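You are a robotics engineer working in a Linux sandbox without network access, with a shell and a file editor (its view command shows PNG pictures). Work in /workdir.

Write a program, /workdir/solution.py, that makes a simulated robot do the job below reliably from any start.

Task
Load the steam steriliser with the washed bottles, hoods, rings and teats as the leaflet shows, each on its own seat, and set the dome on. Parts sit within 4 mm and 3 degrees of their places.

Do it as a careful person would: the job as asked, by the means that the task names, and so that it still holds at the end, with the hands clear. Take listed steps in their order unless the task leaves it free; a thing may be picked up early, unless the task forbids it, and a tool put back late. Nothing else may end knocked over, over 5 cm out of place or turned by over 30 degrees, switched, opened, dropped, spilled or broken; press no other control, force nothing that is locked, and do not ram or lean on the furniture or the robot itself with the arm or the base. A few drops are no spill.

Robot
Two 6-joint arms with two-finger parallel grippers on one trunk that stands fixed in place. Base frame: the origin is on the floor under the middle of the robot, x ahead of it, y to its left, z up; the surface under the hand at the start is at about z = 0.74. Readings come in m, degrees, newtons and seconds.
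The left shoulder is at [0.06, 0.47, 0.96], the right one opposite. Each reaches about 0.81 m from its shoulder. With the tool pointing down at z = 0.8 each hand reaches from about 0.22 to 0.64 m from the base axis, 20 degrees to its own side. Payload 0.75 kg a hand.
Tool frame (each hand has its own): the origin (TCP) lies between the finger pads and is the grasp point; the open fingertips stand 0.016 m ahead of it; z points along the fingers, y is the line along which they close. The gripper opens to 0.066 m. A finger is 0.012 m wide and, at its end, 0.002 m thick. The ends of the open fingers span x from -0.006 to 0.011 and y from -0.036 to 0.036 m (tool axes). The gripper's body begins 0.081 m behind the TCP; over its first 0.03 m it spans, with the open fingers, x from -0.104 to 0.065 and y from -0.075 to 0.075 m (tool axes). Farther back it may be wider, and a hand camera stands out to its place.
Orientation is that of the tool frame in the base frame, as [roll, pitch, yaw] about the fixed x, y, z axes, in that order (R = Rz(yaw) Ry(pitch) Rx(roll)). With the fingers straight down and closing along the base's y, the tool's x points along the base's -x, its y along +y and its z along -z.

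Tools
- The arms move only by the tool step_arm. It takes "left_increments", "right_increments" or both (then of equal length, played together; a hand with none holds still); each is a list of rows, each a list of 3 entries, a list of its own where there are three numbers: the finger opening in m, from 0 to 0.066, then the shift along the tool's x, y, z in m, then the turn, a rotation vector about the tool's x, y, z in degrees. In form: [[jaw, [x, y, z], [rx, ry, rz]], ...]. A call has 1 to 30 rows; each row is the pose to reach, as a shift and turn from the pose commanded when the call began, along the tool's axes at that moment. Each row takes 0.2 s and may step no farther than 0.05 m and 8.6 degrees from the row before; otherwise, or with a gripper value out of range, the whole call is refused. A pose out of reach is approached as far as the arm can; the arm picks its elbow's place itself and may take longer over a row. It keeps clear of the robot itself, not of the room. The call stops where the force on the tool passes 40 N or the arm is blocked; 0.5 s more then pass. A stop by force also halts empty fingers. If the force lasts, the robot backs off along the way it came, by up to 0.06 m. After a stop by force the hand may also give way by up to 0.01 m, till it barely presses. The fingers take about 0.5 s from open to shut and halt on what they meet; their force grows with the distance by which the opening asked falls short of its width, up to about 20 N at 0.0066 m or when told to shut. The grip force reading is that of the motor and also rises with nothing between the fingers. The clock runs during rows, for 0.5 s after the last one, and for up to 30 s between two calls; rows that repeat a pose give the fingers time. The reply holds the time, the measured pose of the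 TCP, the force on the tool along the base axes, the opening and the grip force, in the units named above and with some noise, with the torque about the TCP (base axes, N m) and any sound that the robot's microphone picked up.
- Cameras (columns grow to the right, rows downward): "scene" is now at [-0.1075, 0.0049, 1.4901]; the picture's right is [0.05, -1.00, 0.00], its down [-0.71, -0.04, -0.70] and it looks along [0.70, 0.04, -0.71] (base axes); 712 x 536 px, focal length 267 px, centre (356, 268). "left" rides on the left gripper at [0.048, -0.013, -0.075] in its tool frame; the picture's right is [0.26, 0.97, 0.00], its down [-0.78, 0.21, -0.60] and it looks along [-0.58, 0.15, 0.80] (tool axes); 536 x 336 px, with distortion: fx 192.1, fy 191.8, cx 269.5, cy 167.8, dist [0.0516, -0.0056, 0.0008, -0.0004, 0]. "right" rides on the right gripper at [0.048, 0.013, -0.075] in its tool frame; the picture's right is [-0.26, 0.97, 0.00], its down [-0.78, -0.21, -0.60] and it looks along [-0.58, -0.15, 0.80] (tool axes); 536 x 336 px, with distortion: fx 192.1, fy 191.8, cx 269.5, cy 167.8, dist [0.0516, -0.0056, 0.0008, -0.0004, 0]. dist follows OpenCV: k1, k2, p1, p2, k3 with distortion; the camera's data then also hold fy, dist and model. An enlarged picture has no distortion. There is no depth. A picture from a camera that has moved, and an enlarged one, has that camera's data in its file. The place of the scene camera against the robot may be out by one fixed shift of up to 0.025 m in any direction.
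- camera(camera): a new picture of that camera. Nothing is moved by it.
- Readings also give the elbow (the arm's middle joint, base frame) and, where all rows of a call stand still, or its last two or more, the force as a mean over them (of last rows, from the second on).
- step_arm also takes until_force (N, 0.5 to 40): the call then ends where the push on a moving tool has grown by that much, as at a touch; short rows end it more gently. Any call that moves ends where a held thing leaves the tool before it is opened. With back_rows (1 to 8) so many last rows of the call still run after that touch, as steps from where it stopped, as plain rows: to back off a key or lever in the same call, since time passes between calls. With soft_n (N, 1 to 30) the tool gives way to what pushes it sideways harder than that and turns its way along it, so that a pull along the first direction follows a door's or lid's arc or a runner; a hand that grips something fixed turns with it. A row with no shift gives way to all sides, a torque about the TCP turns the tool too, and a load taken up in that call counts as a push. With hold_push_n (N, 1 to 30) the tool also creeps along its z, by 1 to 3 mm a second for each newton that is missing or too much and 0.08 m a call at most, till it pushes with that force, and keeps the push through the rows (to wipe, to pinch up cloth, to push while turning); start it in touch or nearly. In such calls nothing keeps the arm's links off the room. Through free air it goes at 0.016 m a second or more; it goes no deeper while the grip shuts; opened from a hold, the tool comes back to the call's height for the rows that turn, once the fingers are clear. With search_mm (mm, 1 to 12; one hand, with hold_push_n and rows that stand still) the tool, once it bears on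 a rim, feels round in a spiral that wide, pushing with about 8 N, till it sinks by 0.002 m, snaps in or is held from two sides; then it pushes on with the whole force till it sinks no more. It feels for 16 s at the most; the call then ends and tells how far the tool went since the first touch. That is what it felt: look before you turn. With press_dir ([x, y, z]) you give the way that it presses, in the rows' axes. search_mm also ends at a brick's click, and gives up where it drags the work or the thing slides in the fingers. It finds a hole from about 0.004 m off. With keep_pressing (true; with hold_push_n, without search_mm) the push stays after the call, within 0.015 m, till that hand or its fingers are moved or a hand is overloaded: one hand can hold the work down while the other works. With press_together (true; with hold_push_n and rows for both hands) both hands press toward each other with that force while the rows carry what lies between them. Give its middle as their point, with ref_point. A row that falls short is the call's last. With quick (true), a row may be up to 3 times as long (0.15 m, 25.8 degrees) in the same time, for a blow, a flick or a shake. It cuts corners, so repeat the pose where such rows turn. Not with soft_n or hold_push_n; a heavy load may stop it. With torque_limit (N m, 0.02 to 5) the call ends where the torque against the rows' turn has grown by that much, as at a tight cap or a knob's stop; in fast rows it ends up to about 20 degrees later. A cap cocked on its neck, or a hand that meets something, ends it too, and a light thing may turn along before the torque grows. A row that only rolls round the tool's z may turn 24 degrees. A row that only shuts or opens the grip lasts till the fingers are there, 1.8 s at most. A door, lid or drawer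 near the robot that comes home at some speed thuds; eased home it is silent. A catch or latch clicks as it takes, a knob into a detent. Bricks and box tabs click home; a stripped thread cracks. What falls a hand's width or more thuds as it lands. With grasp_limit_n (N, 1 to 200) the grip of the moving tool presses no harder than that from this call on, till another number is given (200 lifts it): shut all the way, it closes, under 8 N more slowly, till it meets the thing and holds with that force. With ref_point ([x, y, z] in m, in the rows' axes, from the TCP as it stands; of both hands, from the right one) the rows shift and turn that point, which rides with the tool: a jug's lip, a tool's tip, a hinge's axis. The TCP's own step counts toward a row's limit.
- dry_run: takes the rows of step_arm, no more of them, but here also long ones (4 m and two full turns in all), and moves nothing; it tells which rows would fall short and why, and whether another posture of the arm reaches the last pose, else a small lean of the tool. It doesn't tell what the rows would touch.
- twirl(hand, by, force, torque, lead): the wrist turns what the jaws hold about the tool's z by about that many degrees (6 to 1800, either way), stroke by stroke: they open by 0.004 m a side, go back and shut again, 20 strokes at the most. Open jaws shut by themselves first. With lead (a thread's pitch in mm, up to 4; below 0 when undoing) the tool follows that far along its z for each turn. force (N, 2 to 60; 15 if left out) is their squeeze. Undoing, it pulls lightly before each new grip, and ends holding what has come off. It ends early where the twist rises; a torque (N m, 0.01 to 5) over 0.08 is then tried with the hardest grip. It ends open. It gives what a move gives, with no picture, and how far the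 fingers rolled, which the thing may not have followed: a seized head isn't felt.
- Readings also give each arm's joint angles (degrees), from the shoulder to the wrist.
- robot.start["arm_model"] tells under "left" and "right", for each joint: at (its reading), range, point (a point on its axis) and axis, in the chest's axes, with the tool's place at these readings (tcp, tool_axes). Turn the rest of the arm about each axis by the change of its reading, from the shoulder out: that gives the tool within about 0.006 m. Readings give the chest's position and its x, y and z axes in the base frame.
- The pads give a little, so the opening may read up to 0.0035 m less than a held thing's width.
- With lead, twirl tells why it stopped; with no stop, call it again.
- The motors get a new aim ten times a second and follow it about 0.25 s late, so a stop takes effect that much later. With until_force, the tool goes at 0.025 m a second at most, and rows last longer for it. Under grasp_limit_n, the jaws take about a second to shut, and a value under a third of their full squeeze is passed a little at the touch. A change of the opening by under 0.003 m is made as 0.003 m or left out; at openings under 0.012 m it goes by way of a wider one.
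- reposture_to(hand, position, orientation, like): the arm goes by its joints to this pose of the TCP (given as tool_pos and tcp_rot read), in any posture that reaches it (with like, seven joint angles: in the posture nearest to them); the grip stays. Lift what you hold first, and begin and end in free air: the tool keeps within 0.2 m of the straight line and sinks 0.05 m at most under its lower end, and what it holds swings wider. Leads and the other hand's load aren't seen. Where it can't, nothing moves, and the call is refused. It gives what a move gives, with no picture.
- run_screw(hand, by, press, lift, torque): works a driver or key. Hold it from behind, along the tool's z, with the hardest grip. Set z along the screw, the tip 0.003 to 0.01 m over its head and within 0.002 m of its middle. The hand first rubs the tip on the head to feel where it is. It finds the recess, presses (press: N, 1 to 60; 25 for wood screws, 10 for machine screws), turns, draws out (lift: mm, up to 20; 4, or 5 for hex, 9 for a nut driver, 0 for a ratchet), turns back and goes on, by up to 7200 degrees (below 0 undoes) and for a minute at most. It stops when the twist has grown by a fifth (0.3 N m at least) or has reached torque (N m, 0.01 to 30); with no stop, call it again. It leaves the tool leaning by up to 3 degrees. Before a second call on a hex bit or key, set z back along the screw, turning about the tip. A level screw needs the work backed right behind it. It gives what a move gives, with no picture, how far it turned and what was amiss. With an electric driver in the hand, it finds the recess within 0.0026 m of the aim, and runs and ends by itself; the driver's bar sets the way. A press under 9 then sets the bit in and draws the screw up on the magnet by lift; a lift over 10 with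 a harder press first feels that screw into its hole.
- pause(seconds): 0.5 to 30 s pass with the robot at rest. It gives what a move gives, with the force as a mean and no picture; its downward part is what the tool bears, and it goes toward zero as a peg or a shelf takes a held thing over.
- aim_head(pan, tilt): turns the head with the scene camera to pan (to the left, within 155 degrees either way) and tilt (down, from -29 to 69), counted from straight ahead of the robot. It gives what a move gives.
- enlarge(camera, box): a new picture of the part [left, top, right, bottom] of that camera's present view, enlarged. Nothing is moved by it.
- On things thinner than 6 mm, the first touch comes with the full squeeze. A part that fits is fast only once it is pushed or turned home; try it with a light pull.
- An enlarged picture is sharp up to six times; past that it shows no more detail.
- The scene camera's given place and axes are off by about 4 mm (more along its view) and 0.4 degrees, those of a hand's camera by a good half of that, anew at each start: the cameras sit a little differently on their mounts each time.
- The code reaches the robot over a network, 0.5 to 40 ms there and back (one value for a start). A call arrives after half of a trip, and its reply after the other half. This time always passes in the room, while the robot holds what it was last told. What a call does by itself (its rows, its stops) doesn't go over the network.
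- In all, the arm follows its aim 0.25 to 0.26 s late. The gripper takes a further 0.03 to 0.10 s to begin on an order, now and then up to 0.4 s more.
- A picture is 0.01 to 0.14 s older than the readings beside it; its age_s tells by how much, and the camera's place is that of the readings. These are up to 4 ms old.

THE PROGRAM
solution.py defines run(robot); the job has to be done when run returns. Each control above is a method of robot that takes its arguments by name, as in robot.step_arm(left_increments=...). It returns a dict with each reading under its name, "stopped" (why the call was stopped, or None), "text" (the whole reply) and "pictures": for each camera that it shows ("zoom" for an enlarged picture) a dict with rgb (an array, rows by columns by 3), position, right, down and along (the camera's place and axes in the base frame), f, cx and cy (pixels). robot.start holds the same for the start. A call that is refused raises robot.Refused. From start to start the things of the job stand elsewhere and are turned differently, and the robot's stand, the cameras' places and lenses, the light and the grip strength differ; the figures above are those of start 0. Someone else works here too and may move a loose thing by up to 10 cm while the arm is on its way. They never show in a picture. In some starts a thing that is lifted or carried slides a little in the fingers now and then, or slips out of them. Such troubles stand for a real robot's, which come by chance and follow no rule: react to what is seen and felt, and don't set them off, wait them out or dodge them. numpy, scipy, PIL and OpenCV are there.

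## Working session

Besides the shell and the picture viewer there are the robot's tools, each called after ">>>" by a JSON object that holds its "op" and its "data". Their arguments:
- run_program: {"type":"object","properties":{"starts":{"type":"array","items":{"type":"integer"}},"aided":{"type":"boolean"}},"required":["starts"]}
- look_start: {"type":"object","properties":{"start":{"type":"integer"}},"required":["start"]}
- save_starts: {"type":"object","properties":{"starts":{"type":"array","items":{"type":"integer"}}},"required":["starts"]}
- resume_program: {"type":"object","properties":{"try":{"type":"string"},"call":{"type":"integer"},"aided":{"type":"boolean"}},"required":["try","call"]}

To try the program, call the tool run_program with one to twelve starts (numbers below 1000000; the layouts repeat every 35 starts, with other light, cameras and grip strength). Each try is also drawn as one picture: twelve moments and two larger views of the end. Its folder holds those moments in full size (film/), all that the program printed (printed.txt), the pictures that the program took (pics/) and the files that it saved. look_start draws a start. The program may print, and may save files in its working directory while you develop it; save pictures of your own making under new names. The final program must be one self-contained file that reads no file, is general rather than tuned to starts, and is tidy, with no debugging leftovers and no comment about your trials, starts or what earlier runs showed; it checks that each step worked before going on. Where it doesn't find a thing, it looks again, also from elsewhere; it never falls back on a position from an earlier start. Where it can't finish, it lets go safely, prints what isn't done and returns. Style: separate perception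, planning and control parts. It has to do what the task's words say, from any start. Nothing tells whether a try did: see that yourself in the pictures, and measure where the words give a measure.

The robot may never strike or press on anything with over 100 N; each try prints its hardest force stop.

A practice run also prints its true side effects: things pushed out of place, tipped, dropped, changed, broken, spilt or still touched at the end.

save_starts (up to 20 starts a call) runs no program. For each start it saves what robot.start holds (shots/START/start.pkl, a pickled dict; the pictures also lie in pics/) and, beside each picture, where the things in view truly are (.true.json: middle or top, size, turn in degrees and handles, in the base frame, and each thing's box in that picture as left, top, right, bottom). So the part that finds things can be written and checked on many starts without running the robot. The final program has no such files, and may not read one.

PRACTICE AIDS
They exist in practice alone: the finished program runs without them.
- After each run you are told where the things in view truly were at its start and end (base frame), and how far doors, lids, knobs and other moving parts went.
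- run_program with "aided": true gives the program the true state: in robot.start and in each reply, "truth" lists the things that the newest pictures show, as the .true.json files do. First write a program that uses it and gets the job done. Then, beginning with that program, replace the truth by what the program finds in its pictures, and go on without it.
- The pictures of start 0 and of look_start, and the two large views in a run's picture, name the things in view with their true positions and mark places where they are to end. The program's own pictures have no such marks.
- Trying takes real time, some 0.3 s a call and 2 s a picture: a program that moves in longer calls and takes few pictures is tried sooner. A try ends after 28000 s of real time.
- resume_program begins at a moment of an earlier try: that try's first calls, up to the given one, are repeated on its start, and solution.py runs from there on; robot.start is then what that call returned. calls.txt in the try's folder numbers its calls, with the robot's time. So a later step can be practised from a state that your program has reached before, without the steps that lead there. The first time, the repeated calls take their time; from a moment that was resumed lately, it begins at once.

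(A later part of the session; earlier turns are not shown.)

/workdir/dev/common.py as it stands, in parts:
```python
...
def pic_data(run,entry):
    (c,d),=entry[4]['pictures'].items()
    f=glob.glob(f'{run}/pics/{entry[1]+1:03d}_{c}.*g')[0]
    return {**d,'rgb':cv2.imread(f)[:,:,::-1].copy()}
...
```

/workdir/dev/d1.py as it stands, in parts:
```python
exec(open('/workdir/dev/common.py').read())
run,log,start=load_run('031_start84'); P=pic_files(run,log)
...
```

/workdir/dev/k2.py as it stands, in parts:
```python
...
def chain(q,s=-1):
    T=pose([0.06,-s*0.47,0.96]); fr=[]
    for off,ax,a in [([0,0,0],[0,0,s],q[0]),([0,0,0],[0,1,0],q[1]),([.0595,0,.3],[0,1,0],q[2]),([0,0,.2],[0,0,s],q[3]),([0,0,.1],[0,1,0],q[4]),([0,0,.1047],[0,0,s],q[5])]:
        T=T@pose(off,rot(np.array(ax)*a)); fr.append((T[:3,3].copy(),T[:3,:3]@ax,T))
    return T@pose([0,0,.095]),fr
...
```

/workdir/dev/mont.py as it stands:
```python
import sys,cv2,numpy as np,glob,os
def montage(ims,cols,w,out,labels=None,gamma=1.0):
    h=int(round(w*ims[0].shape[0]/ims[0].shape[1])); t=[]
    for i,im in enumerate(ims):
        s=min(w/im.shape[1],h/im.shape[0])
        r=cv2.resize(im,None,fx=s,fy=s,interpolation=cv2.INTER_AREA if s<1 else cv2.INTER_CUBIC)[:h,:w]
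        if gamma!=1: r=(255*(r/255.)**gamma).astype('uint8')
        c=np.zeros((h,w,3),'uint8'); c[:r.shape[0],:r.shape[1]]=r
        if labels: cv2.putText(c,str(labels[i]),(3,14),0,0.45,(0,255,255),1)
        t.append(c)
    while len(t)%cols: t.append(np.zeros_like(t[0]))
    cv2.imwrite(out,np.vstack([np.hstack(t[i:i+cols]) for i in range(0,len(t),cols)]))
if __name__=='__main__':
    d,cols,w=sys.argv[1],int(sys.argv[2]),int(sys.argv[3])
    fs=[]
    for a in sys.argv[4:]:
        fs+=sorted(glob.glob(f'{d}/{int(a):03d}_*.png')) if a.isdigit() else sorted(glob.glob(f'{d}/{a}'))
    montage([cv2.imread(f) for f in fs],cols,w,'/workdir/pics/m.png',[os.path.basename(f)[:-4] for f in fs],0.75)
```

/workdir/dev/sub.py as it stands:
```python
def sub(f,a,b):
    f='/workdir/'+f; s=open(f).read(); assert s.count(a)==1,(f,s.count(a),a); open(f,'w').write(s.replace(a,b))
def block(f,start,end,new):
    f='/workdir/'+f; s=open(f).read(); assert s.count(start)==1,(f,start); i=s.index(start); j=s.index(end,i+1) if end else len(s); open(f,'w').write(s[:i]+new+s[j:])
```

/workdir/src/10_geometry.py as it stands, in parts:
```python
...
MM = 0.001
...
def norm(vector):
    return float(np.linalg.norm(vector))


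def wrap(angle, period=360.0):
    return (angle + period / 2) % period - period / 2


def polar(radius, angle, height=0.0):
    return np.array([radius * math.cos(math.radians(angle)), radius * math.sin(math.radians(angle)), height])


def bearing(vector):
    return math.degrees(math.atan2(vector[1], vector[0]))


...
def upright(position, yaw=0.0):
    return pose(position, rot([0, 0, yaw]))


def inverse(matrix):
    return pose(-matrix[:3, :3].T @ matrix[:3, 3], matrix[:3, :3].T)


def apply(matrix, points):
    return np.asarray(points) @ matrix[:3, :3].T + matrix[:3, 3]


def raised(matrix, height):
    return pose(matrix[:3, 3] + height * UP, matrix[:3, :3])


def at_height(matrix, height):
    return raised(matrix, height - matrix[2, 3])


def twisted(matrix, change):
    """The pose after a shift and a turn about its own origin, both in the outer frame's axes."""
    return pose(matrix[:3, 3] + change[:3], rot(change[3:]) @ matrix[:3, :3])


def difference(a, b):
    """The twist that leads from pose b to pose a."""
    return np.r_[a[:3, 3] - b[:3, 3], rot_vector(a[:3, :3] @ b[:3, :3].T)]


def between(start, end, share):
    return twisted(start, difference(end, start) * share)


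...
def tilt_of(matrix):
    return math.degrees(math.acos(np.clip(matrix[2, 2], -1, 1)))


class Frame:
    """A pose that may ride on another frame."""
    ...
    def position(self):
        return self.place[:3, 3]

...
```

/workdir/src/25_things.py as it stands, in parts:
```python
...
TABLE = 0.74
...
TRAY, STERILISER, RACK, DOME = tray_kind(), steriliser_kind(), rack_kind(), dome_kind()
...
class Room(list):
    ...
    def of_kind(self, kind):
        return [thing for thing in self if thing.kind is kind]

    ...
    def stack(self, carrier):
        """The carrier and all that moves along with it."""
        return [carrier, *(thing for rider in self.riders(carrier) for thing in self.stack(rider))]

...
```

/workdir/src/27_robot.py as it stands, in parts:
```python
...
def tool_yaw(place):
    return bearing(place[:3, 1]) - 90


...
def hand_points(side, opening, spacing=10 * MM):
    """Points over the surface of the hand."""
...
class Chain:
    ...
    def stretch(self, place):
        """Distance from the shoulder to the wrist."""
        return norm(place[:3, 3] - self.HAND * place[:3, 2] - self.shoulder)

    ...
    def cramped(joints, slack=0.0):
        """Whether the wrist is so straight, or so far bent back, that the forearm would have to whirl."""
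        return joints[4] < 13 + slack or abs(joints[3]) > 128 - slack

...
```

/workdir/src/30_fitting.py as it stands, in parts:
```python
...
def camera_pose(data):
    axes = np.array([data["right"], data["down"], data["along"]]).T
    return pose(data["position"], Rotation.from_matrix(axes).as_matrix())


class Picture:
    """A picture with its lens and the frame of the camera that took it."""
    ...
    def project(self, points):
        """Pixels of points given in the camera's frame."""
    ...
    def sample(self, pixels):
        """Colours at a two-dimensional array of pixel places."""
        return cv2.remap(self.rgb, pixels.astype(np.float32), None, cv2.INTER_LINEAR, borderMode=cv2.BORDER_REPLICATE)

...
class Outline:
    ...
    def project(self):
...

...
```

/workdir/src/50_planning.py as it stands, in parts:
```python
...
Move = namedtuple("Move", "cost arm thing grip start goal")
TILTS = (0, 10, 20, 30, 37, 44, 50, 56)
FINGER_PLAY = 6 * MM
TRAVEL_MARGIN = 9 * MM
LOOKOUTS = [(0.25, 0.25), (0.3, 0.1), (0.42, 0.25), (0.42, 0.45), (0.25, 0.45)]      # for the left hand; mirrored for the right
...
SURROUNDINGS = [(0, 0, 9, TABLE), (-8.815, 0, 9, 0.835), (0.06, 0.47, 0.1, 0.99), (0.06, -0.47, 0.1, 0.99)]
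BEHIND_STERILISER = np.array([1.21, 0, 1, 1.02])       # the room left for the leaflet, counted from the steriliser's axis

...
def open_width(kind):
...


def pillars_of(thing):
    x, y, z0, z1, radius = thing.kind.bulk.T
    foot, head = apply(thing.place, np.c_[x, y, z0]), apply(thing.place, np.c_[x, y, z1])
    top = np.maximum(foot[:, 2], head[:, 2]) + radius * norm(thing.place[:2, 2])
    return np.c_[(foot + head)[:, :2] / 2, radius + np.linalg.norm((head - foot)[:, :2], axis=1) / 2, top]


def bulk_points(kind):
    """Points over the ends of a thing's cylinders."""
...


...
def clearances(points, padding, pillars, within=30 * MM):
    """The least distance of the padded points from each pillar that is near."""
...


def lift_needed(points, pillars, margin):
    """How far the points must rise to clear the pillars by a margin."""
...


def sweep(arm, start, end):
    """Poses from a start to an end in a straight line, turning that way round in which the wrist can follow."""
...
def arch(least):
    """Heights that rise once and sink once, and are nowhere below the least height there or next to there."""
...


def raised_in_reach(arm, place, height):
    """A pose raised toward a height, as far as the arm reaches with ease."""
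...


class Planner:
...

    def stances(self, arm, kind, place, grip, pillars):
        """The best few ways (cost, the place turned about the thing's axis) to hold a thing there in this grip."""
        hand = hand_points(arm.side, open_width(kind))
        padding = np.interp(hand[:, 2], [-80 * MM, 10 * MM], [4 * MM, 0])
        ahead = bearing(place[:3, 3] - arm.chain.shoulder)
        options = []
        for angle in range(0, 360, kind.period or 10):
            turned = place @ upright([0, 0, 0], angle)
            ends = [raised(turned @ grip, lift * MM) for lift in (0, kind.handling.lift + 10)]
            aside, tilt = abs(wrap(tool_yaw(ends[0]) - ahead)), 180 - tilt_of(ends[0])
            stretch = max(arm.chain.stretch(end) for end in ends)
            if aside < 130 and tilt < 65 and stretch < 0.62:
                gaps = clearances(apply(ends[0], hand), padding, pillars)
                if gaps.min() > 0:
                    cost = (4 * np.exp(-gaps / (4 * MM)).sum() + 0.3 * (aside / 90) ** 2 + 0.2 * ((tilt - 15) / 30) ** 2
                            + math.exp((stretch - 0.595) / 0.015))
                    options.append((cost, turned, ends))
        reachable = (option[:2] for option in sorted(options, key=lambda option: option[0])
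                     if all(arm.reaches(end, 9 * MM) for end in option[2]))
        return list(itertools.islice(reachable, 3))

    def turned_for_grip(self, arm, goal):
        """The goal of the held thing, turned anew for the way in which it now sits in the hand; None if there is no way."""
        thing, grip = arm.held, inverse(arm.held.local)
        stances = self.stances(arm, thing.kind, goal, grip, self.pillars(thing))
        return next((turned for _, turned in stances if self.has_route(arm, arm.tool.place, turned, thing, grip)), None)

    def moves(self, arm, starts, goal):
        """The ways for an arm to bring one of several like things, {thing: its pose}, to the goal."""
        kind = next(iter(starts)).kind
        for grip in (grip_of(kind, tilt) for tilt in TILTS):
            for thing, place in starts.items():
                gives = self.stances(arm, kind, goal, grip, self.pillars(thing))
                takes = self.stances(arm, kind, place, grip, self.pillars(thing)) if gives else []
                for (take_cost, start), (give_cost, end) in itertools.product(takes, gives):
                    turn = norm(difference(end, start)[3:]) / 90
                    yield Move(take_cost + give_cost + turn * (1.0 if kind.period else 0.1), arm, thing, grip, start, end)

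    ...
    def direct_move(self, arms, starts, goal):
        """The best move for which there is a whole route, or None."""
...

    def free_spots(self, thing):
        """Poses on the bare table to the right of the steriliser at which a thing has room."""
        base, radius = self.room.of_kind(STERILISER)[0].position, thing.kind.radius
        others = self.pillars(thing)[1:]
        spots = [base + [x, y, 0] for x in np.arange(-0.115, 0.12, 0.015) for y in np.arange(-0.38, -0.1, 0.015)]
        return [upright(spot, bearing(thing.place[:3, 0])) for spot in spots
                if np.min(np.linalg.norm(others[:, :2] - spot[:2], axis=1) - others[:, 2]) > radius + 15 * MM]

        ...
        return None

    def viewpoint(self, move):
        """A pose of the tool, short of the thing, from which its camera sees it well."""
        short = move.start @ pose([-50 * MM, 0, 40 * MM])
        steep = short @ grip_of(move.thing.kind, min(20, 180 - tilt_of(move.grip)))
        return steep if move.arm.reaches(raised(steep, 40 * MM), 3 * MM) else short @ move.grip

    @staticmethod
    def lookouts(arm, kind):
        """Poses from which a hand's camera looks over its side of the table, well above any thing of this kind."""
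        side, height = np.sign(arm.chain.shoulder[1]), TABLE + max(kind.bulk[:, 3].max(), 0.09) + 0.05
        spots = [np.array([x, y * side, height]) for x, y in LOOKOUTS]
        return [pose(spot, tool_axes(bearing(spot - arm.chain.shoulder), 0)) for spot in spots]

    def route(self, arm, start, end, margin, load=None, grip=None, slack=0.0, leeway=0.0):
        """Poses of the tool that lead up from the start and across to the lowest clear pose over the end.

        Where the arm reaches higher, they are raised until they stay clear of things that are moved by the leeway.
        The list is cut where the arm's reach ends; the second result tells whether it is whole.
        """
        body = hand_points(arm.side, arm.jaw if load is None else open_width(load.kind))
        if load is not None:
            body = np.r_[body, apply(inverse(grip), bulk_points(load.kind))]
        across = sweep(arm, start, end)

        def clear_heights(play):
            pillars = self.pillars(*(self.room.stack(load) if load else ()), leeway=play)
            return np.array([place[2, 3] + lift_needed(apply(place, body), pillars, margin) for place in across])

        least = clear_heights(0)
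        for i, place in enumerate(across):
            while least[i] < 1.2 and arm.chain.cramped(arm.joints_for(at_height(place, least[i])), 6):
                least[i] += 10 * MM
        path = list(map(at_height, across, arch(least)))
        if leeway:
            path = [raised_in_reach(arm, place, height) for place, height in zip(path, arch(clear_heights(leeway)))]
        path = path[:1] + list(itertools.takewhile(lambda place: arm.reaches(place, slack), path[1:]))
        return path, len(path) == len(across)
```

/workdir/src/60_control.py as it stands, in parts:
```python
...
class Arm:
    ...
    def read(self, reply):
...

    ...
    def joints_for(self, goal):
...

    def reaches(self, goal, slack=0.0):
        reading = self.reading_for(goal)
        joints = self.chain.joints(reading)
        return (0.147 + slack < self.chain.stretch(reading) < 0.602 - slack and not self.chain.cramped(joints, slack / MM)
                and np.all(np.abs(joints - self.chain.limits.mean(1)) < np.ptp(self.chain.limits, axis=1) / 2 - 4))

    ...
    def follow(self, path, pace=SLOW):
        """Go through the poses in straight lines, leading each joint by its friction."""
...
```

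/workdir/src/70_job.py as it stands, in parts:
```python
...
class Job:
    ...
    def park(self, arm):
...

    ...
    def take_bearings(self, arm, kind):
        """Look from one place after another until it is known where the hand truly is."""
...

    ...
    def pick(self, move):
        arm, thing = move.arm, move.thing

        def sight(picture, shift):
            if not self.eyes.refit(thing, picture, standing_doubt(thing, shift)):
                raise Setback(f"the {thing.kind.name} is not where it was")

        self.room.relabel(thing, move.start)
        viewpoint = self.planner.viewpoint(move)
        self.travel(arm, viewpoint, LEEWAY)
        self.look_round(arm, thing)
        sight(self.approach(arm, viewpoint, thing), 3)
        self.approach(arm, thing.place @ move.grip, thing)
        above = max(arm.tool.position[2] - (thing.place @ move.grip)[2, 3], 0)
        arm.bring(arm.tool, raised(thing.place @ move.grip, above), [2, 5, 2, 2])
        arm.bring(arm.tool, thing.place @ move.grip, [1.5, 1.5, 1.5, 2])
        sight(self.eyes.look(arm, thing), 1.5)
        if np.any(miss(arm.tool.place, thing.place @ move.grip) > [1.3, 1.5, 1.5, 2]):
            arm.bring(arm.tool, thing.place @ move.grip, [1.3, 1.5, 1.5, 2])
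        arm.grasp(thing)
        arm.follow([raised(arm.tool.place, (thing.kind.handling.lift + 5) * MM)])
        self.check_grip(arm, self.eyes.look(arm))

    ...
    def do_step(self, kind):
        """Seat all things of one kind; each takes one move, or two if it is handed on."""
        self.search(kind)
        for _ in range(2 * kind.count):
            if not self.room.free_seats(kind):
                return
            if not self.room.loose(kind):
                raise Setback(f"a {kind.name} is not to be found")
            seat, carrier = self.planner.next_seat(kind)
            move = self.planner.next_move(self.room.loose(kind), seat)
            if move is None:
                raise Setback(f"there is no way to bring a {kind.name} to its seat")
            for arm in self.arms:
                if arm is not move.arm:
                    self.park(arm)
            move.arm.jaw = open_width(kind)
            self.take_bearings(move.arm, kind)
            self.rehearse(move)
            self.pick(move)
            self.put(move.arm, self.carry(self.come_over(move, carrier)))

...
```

View /workdir/pics/dome_prof.png

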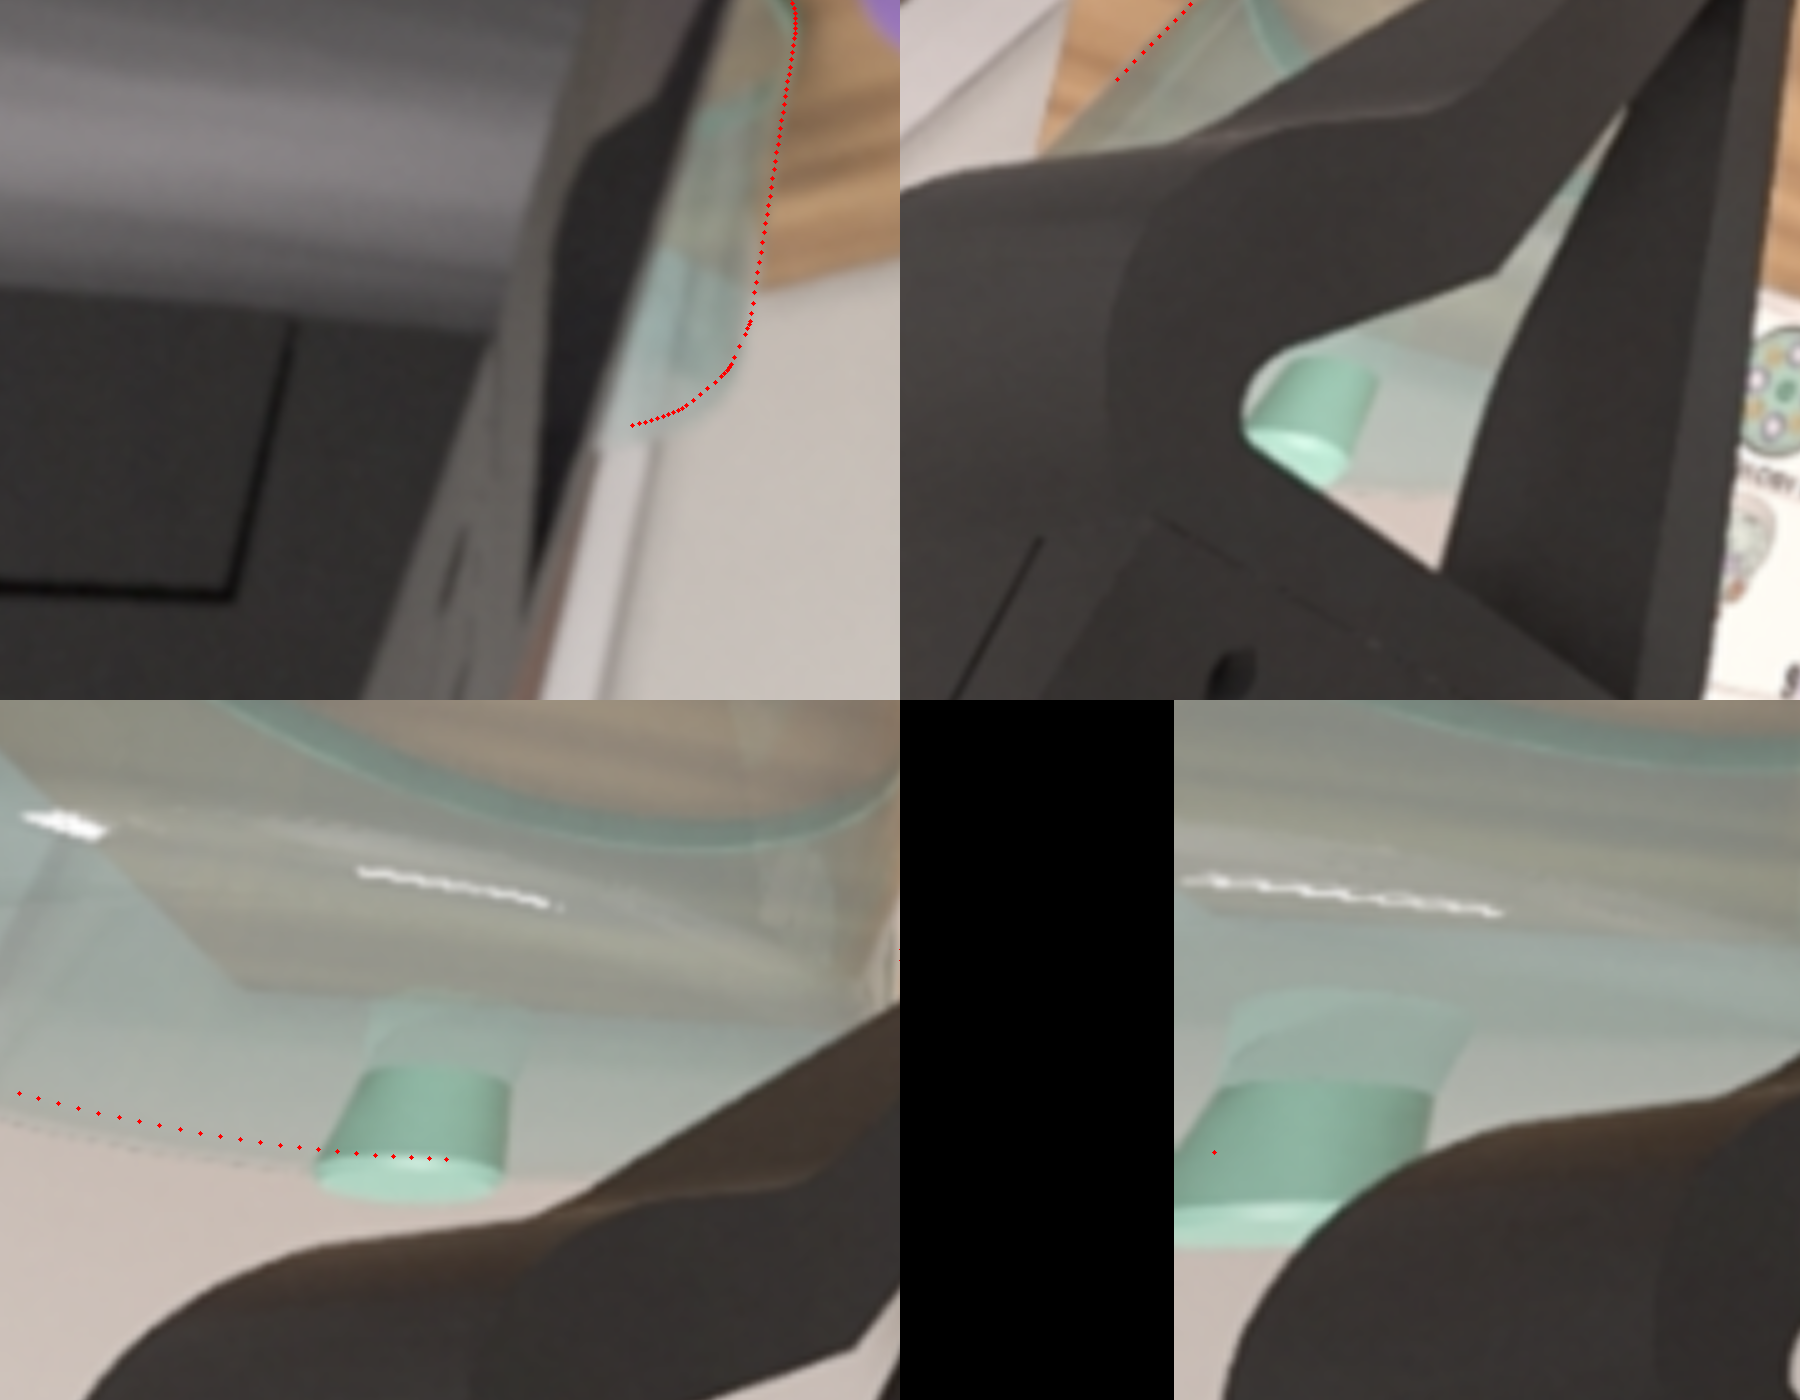

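```bash
cd /workdir && cp -r src old/src_ctx9a && sed -n 58,82p src/50_planning.py; cat dev/sub.py
```

```text
    _, beside, above = offsets(points, pillars, margin)
    return (margin - above[beside < margin]).max(initial=0.0)


def sweep(arm, start, end):
    """Poses from a start to an end in a straight line, turning that way round in which the wrist can follow."""
    middle = between(start, end, 0.5)
    aside = [wrap(tool_yaw(place) - bearing(place[:3, 3] - arm.chain.shoulder)) for place in (start, middle, end)]
    if abs(wrap(aside[1] - (aside[0] + aside[2]) / 2)) > 90:
        middle = twisted(middle, np.r_[0, 0, 0, 0, 0, 180])
    count = 1 + int(norm(difference(end, start) / [0.03, 0.03, 1, 16, 16, 16]))
    return [between(one, other, share) for one, other in ((start, middle), (middle, end))
            for share in np.arange(count) / count] + [end]


def arch(least):
    """Heights that rise once and sink once, and are nowhere below the least height there or next to there."""
    least = np.max([least, np.r_[least[1:], 0], np.r_[0, least[:-1]]], 0)
    return np.minimum(np.maximum.accumulate(least), np.maximum.accumulate(least[::-1])[::-1])


def raised_in_reach(arm, place, height):
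    """A pose raised toward a height, as far as the arm reaches with ease."""
    higher = (at_height(place, step) for step in np.arange(height, place[2, 3], -10 * MM)[::-1])
    return [place, *itertools.takewhile(lambda step: arm.reaches(step, 9 * MM), higher)][-1]
def sub(f,a,b):
    f='/workdir/'+f; s=open(f).read(); assert s.count(a)==1,(f,s.count(a),a); open(f,'w').write(s.replace(a,b))
def block(f,start,end,new):
    f='/workdir/'+f; s=open(f).read(); assert s.count(start)==1,(f,start); i=s.index(start); j=s.index(end,i+1) if end else len(s); open(f,'w').write(s[:i]+new+s[j:])
```

```bash
cd /workdir && python3 - <<'E'
exec(open('/workdir/dev/sub.py').read())
P='src/50_planning.py'
block(P,'def sweep(','def arch(','''def sweep(arm, start, end, bend):
    """Poses from a start to an end, bent toward the shoulder, and turning that way round in which the wrist can follow."""
    middle = between(start, end, 0.5)
    aside = [wrap(tool_yaw(place) - bearing(place[:3, 3] - arm.chain.shoulder)) for place in (start, middle, end)]
    if abs(wrap(aside[1] - (aside[0] + aside[2]) / 2)) > 90:
        middle = twisted(middle, np.r_[0, 0, 0, 0, 0, 180])
    middle[:3, 3] -= polar(bend, bearing(middle[:3, 3] - arm.chain.shoulder))
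    poses = []
    for one, other in ((start, middle), (middle, end)):
        count = 1 + int(norm(difference(other, one) / [0.015, 0.015, 1, 8, 8, 8]))
        poses += [between(one, other, share) for share in np.arange(count) / count]
    return poses + [end]


''')
sub(P,'FINGER_PLAY = 6 * MM\n','BENDS = (0.0, 0.08, 0.16)       # how far the middle of a route may be drawn in, where a straight one is out of reach\nFINGER_PLAY = 6 * MM\n')
sub(P,'''def pillars_of(thing):''','''def lift_off(kind):
    """How far a thing is raised before it is seen to be in the hand; its route takes it on from there."""
    return (min(kind.handling.lift, 55) + 5) * MM


def pillars_of(thing):''')
sub(P,'''    def stances(self, arm, kind, place, grip, pillars):
        """The best few ways (cost, the place turned about the thing's axis) to hold a thing there in this grip."""
''','''    def stances(self, arm, kind, place, grip, pillars, lift):
        """The best few ways (cost, the place turned about the thing's axis) to hold a thing there and a lift above."""
''')
sub(P,'range(0, 360, kind.period or 10)','range(0, 360, kind.period or 5)')
sub(P,"ends = [raised(turned @ grip, lift * MM) for lift in (0, kind.handling.lift + 10)]","ends = [turned @ grip, raised(turned @ grip, lift + 5 * MM)]")
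sub(P,"self.stances(arm, thing.kind, goal, grip, self.pillars(thing))","self.stances(arm, thing.kind, goal, grip, self.pillars(thing), self.lift_over(goal, thing.kind))")
sub(P,"gives = self.stances(arm, kind, goal, grip, self.pillars(thing))","gives = self.stances(arm, kind, goal, grip, self.pillars(thing), self.lift_over(goal, kind))")
sub(P,"takes = self.stances(arm, kind, place, grip, self.pillars(thing))","takes = self.stances(arm, kind, place, grip, self.pillars(thing), lift_off(kind))")
sub(P,'''    def stances(''','''    @staticmethod
    def lift_over(goal, kind):
        return (kind.handling.lift + 5) * MM

    def stances(''')
block(P,'    def free_spots(','    def viewpoint(','''    def free_spots(self, thing, taker):
        """Poses on the bare table, right of the steriliser, at which a thing has room; near to an arm and turned to suit it."""
        base, radius = self.room.of_kind(STERILISER)[0].position, thing.kind.radius
        others, shoulder = self.pillars(thing)[1:], taker.chain.shoulder
        spots = [base + [x, y, 0] for x in np.arange(-0.115, 0.12, 0.015) for y in np.arange(-0.38, -0.1, 0.015)]
        spots = [spot for spot in sorted(spots, key=lambda spot: norm(spot - shoulder))
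                 if np.min(np.linalg.norm(others[:, :2] - spot[:2], axis=1) - others[:, 2]) > radius + 15 * MM]
        turns = (0, 15, -15) if thing.kind.period else (0,)
        return [upright(spot, bearing(spot - shoulder) + turn) for spot in spots[:12:3] for turn in turns]

    def next_move(self, things, goal):
        """The move that seats one of the things, or else one that hands it on to the other arm by way of the table."""
        move = self.direct_move(self.arms, {thing: thing.place for thing in things}, goal)
        if move:
            return move
        for thing, (giver, taker) in itertools.product(things, itertools.permutations(self.arms)):
            for spot in self.free_spots(thing, taker):
                move = self.direct_move([giver], {thing: thing.place}, spot)
                if move and self.direct_move([taker], {thing: spot}, goal):
                    return move
        return None

''')
block(P,'    def route(',None,'''    def route(self, arm, start, end, margin, load=None, grip=None, slack=0.0, leeway=0.0):
        """Poses of the tool that lead up from the start and across to the lowest clear pose over the end.

        Where the arm reaches higher, they are raised until they stay clear of things that are moved by the leeway.
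        If no way is in reach, the straight one is cut where the reach ends; the second result tells whether it is whole.
        """
        body = hand_points(arm.side, arm.jaw if load is None else open_width(load.kind))
        if load is not None:
            body = np.r_[body, apply(inverse(grip), bulk_points(load.kind))]

        def clear_heights(across, play):
            pillars = self.pillars(*(self.room.stack(load) if load else ()), leeway=play)
            return np.array([place[2, 3] + lift_needed(apply(place, body), pillars, margin) for place in across])

        def way(bend):
            across = sweep(arm, start, end, bend)
            least = clear_heights(across, 0)
            for i, place in enumerate(across):
                while least[i] < 1.2 and arm.chain.cramped(arm.joints_for(at_height(place, least[i])), 6):
                    least[i] += 10 * MM
            path = list(map(at_height, across, arch(least)))
            if leeway:
                path = [raised_in_reach(arm, place, height) for place, height in zip(path, arch(clear_heights(across, leeway)))]
            path = path[:1] + list(itertools.takewhile(lambda place: arm.reaches(place, slack), path[1:]))
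            return path, len(path) == len(across)

        return next((found for found in map(way, BENDS) if found[1]), None) or way(0)
''')
sub('src/70_job.py',"arm.follow([raised(arm.tool.place, (thing.kind.handling.lift + 5) * MM)])","arm.follow([raised(arm.tool.place, lift_off(thing.kind))])")
sub('src/60_control.py','''        return (0.147 + slack < self.chain.stretch(reading) < 0.602 - slack and not self.chain.cramped(joints, slack / MM)
                and np.all(np.abs(joints - self.chain.limits.mean(1)) < np.ptp(self.chain.limits, axis=1) / 2 - 4))''',
'''        spare = np.ptp(self.chain.limits, axis=1) / 2 - np.abs(joints - self.chain.limits.mean(1))
        return (0.147 + slack < self.chain.stretch(reading) < 0.602 - slack and not self.chain.cramped(joints, slack / MM)
                and spare.min() > 2 + 0.25 * slack / MM)''')
E
(python3 dev/p3.py 0.526,0.05 > /tmp/o1.txt & python3 dev/p3.py 0.541,0.035 0.541,0.065 0.511,0.035 > /tmp/o2.txt; wait; cat /tmp/o1.txt /tmp/o2.txt)
```

```text
   hood left cost 4.52 tilt 56 yaws -85 -85 clear [12.1  5.9] stretch 0.520 0.578 t 1.4 [0.561 0.466] [0.5974 0.05  ]
   hood left cost 4.72 tilt 50 yaws -35 0 clear [9.8 7.3] stretch 0.374 0.579 t 1.8 [0.561 0.392] [ 0.526  -0.0214]
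   hood left cost 1.62 tilt 30 yaws -45 -90 clear [16.  8.] stretch 0.436 0.529 t 1.8 [0.561 0.318] [0.526  0.1214]
   hood left cost 1.71 tilt 30 yaws -45 0 clear [16.  8.] stretch 0.455 0.513 t 1.1 [0.561 0.244] [0.4546 0.05  ]
   bottle left cost 4.66 tilt 44 yaws -40 -35 clear [20.1  6.5] stretch 0.481 0.560 t 0.7 [0.643 0.466] [ 0.5765 -0.0005]
   bottle left cost 0.52 tilt 37 yaws -45 -70 clear [22.6 17.2] stretch 0.496 0.544 t 0.7 [0.643 0.392] [0.5765 0.1005]
   bottle left cost 0.43 tilt 37 yaws -40 -20 clear [20.1 17.2] stretch 0.494 0.529 t 0.7 [0.643 0.318] [ 0.4755 -0.0005]
   bottle left cost 0.17 tilt 30 yaws -25 -35 clear [30.  23.2] stretch 0.525 0.465 t 0.4 [0.643 0.244] [0.4755 0.1005]
   rack right cost 0.41 tilt 20 yaws 0 30 clear [26.5 26.5] stretch 0.427 0.408 t 0.3 [ 0.446 -0.185] [ 0.411 -0.15 ]
   rack left cost 1.57 tilt 44 yaws -60 -90 clear [23.9  9.1] stretch 0.569 0.555 t 0.1 [ 0.411 -0.15 ] [0.526 0.05 ]
   ring left cost 8.87 tilt 50 yaws -90 -85 clear [3.5 3.5] stretch 0.460 0.584 t 1.8 [0.487 0.466] [0.589 0.05 ]
   ring left cost 7.34 tilt 50 yaws -135 -0 clear [3.5 3.5] stretch 0.545 0.579 t 1.7 [0.487 0.392] [ 0.526 -0.013]
   ring left cost 4.24 tilt 10 yaws -35 -35 clear [5.2 5.2] stretch 0.421 0.577 t 1.7 [0.487 0.318] [0.526 0.113]
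   ring left cost 4.56 tilt 20 yaws -90 -60 clear [4.5 4.5] stretch 0.455 0.537 t 1.1 [0.487 0.244] [0.463 0.05 ]
   teat left cost 9.65 tilt 37 yaws 5 -30 clear [9.7 0.9] stretch 0.287 0.586 t 1.2 [0.419 0.318] [0.572 0.004]
   teat left cost 2.50 tilt 30 yaws 25 -35 clear [10.   6.7] stretch 0.293 0.551 t 1.6 [0.419 0.392] [0.572 0.096]
   teat left cost 2.54 tilt 20 yaws 0 -50 clear [10.5  7.2] stretch 0.367 0.581 t 1.2 [0.419 0.244] [0.48  0.004]
   teat left cost 2.58 tilt 10 yaws 5 35 clear [11.2  8. ] stretch 0.326 0.581 t 0.6 [0.419 0.466] [0.48  0.096]
   dome right cost 0.14 tilt 30 yaws 20 34 clear [30. 30.] stretch 0.515 0.390 t 0.7 [ 0.636 -0.315] [ 0.411 -0.165]
   dome left cost 1.16 tilt 56 yaws -51 -60 clear [30.  24.3] stretch 0.564 0.488 t 0.2 [ 0.411 -0.165] [0.526 0.05 ]
0.526 0.05 hoL56 hoL50 hoL30 hoL30 boL44 boL37 boL37 boL30 raR20 raL44 riL50 riL50 riL10 riL20 teL37 teL30 teL20 teL10 doR30 doL56
0.541 0.035 HO! hoL56 hoL30 hoL30 boL44 boL44 boL37 boL30 RA! riL44 riL50 riL20 riL20 teL44 teL30 teL30 teL20 DO!
0.541 0.065 hoL56 hoL50 hoL30 hoL30 boL44 boL37 boL37 boL30 raR20 raL37 riL50 riL44 riL10 riL20 teL37 teL30 teL20 teL10 doR30 doL56
0.511 0.035 hoL56 hoL50 hoL30 hoL30 boL44 boL37 boL37 boL30 raR56 riL50 riL50 riL10 riL20 teL37 teL30 teL30 teL10 doR56
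```

```bash
cd /workdir && cat > dev/d2.py <<'E'
exec(open('/workdir/dev/common.py').read())
ims=[]
for s,(sx,sy) in ((21,(.526,.05)),(20,(.476,.05)),(5,(.476,.1)),(9,(.476,.1))):
    st=pickle.load(open(f'/workdir/shots/{s}/start.pkl','rb')); d=st['pictures']['scene']; p=Picture(d,Frame(camera_pose(d)))
    xs,ys=np.meshgrid(sx+0.3-np.arange(600)*.001,sy+0.6-np.arange(1200)*.001,indexing='ij')
    pts=np.stack([xs,ys,np.full_like(xs,TABLE)],-1)
    im=p.sample(p.project(apply(inverse(p.camera.place),pts)))[:,:,::-1].astype('uint8').copy()
    for dx in (-.15,-.2,-.25): r=int((0.3-dx)*1000); cv2.line(im,(0,r),(60,r),(0,0,255),1); cv2.line(im,(500,r),(700,r),(0,0,255),1);cv2.putText(im,str(dx),(0,r-2),0,.4,(0,0,255))
    cv2.circle(im,(600,300),112,(255,0,0),1)
    ims.append(im[150:])
cv2.imwrite('/workdir/pics/edge.png',np.vstack(ims[:3]))
E
python3 dev/d2.py
```

```text
(no output)
```

View /workdir/pics/edge.png

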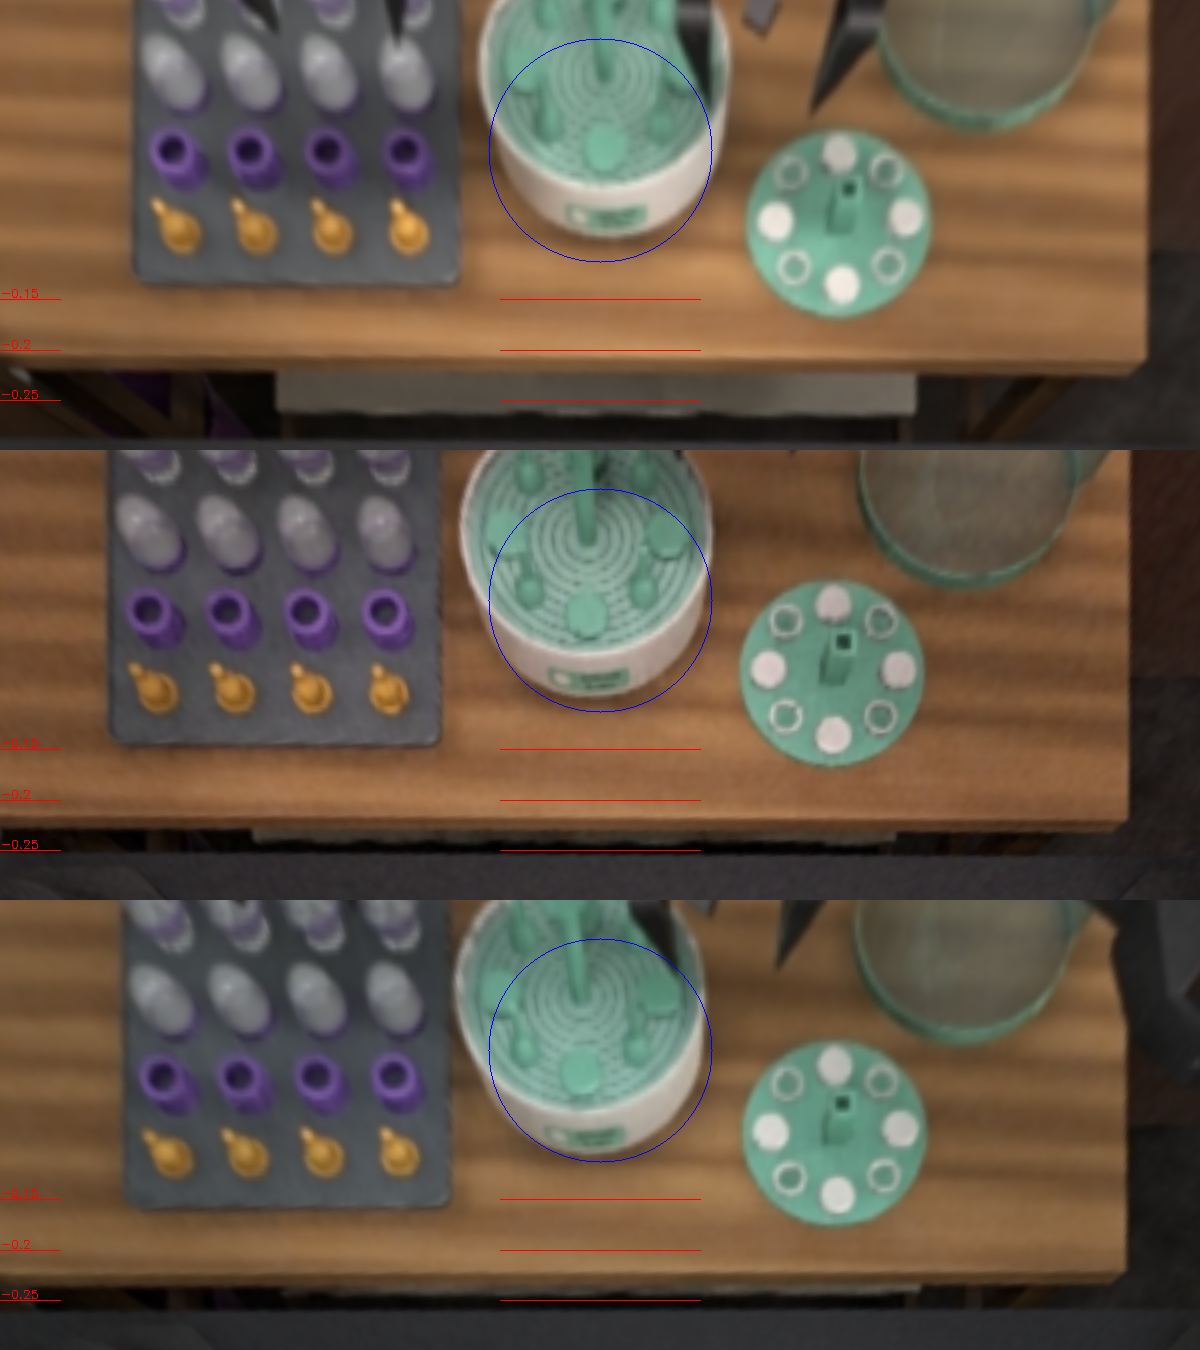

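```bash
cd /workdir && python3 - <<'E'
exec(open('/workdir/dev/sub.py').read())
P='src/50_planning.py'
sub(P,'FINGER_PLAY = 6 * MM\n','SLACKS = (9 * MM, 2 * MM)       # the reach that a move keeps in reserve: ample if it can, else the least that will do\nFINGER_PLAY = 6 * MM\n')
block(P,'    @staticmethod\n    def lift_over(','    def viewpoint(','''    def stances(self, arm, thing, place, grip, lift, slack):
        """The best few ways (cost, the place turned about the thing's axis) to hold a thing there, and lifted, in this grip."""
        hand, pillars = hand_points(arm.side, open_width(thing.kind)), self.pillars(thing)
        padding = np.interp(hand[:, 2], [-80 * MM, 10 * MM], [4 * MM, 0])
        ahead = bearing(place[:3, 3] - arm.chain.shoulder)
        options = []
        for angle in range(0, 360, thing.kind.period or 5):
            turned = place @ upright([0, 0, 0], angle)
            ends = [turned @ grip, raised(turned @ grip, (lift + 10) * MM)]
            aside, tilt = abs(wrap(tool_yaw(ends[0]) - ahead)), 180 - tilt_of(ends[0])
            stretch = max(arm.chain.stretch(end) for end in ends)
            if aside < 130 and tilt < 65 and stretch < 0.63:
                gaps = clearances(apply(ends[0], hand), padding, pillars)
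                if gaps.min() > 0:
                    cost = (4 * np.exp(-gaps / (4 * MM)).sum() + 0.3 * (aside / 90) ** 2 + 0.2 * ((tilt - 15) / 30) ** 2
                            + math.exp((stretch - 0.595) / 0.015))
                    options.append((cost, turned, ends))
        reachable = (option[:2] for option in sorted(options, key=lambda option: option[0])
                     if all(arm.reaches(end, slack) for end in option[2]))
        return list(itertools.islice(reachable, 3))

    def turned_for_grip(self, arm, goal):
        """The goal of the held thing, turned anew for the way in which it now sits in the hand; None if there is no way."""
        thing, grip = arm.held, inverse(arm.held.local)
        return next((turned for slack in SLACKS
                     for _, turned in self.stances(arm, thing, goal, grip, thing.kind.handling.lift, slack)
                     if self.has_route(arm, arm.tool.place, turned, thing, grip, slack)), None)

    def moves(self, arm, starts, goal, slack):
        """The ways for an arm to bring one of several like things, {thing: its pose}, to the goal."""
        kind = next(iter(starts)).kind
        for grip in (grip_of(kind, tilt) for tilt in TILTS):
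            for thing, place in starts.items():
                gives = self.stances(arm, thing, goal, grip, kind.handling.lift, slack)
                takes = self.stances(arm, thing, place, grip, lift_off(kind), slack) if gives else []
                for (take_cost, start), (give_cost, end) in itertools.product(takes, gives):
                    turn = norm(difference(end, start)[3:]) / 90
                    yield Move(take_cost + give_cost + turn * (1.0 if kind.period else 0.1), arm, thing, grip, start, end)

    def has_route(self, arm, tool, goal, thing, grip, slack):
        return self.route(arm, tool, goal @ grip, TRAVEL_MARGIN + 6 * MM, thing, grip, slack / 3)[1]

    def direct_move(self, arms, starts, goal, slack):
        """The best move for which there is a whole route, or None."""
        moves = sorted((move for arm in arms for move in self.moves(arm, starts, goal, slack)), key=lambda move: move.cost)
        return next((move for move in moves[:60]
                     if self.has_route(move.arm, move.start @ move.grip, move.goal, move.thing, move.grip, slack)), None)

    def free_spots(self, thing, taker):
        """Poses on the bare table, right of the steriliser, at which a thing has room; near to an arm and turned to suit it."""
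        base = self.room.of_kind(STERILISER)[0].position
        edge = max(other.position[0] for other in self.room if other.kind.handling is None) - TABLE_IN_FRONT
        others, shoulder = self.pillars(thing)[1:], taker.chain.shoulder
        for inset in (0.105, 0.075):
            spots = [np.array([edge + inset + x, base[1] - y, TABLE])
                     for x in np.arange(0, 0.23, 0.015) for y in np.arange(0.11, 0.39, 0.015)]
            spots = [spot for spot in sorted(spots, key=lambda spot: norm(spot - shoulder))
                     if np.min(np.linalg.norm(others[:, :2] - spot[:2], axis=1) - others[:, 2]) > thing.kind.radius + 15 * MM]
            for spot, turn in itertools.product(spots[:9:3], (0, 15, -15) if thing.kind.period else (0,)):
                yield upright(spot, bearing(spot - shoulder) + turn)

    def next_move(self, things, goal):
        """The move that seats one of the things, or else one that hands it on to the other arm by way of the table."""
        for slack in SLACKS:
            move = self.direct_move(self.arms, {thing: thing.place for thing in things}, goal, slack)
            if move:
                return move
            for thing, (giver, taker) in itertools.product(things, itertools.permutations(self.arms)):
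                for spot in self.free_spots(thing, taker):
                    if self.direct_move([taker], {thing: spot}, goal, slack):
                        move = self.direct_move([giver], {thing: thing.place}, spot, slack)
                        if move:
                            return move
        return None

''')
sub(P,"    return (min(kind.handling.lift, 55) + 5) * MM","    return min(kind.handling.lift, 55)")
sub(P,'"""How far a thing is raised before','"""How far (mm) a thing is raised before')
sub(P,"BEHIND_STERILISER =","TABLE_IN_FRONT = 0.22       # from the middle of the steriliser, or of the tray, to the table's near edge\nBEHIND_STERILISER =")
sub('src/70_job.py',"raised(arm.tool.place, lift_off(thing.kind))","raised(arm.tool.place, (lift_off(thing.kind) + 5) * MM)")
sub('src/70_job.py','''            if move is None:
''','''            if move is None:
                for arm in self.arms:       # the reach is known better once the hands have their bearings
                    self.take_bearings(arm, kind)
                    self.park(arm)
''')
E
(time python3 dev/p3.py 0.526,0.05 0.476,0.0 0.526,0.0 0.576,0.1 0.576,0.05 > /tmp/o1.txt & python3 dev/p3.py 0.541,0.035 0.546,0.05 0.526,0.03 0.536,0.04 0.511,0.035 > /tmp/o2.txt; wait; cat /tmp/o1.txt /tmp/o2.txt)
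```

```text
0.526 0.05 hoL56 hoL50 hoL30 hoL30 boL44 boL37 boL37 boL30 raR20 raL44 riL50 riL50 riL10 riL20 teL37 teL30 teL20 teL10 doR30 doL56
0.476 0.0 hoL56 hoL50 hoL30 hoL30 boL44 boL37 boL37 boL20 raR44 riL50 riL50 riL10 riL20 teL37 teL30 teL20 teL10 doR50
0.526 0.0 HO! HO! hoL30 hoL30 BO! boL44 boL44 boL30 raR50 riL56 riL56 riL20 riL20 teL44 teL37 teL37 teL20 doR56
0.576 0.1 HO! hoL50 hoL30 hoL30 boL44 boL44 boL37 boL30 raR20 raL37 riL37 riL44 riL20 riL20 teL37 teL30 teL20 teL20 doR37 doL56
0.576 0.05 HO! hoL56 hoL37 hoL30 BO! boL44 boL44 boL30 raR10 raL44 riL50 riL50 riL20 riL20 TE! teL37 teL30 teL30 doR37 doL56
0.541 0.035 HO! hoL56 hoL30 hoL30 boL44 boL44 boL37 boL30 raR10 raL37 riL44 riL50 riL20 riL20 teL44 teL30 teL30 teL20 doR30 doL56
0.546 0.05 HO! hoL56 hoL30 hoL30 boL44 boL44 boL37 boL30 raR10 raL50 riL44 riL50 riL20 riL20 teL44 teL30 teL30 teL20 doR30 doL56
0.526 0.03 hoL56 hoL50 hoL30 hoL30 boL44 boL37 boL37 boL30 raR56 riL50 riL50 riL20 riL20 teL44 teL30 teL30 teL20 doR30 doL56
0.536 0.04 HO! hoL56 hoL30 hoL30 boL44 boL37 boL37 boL30 raR10 raL37 riL50 riL50 riL20 riL20 teL44 teL30 teL30 teL20 doR30 doL56
0.511 0.035 hoL56 hoL50 hoL30 hoL30 boL44 boL37 boL37 boL30 raR56 riL50 riL50 riL10 riL20 teL37 teL30 teL30 teL10 doR56
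real	3m8.528s
user	3m2.569s
sys	0m5.444s
```

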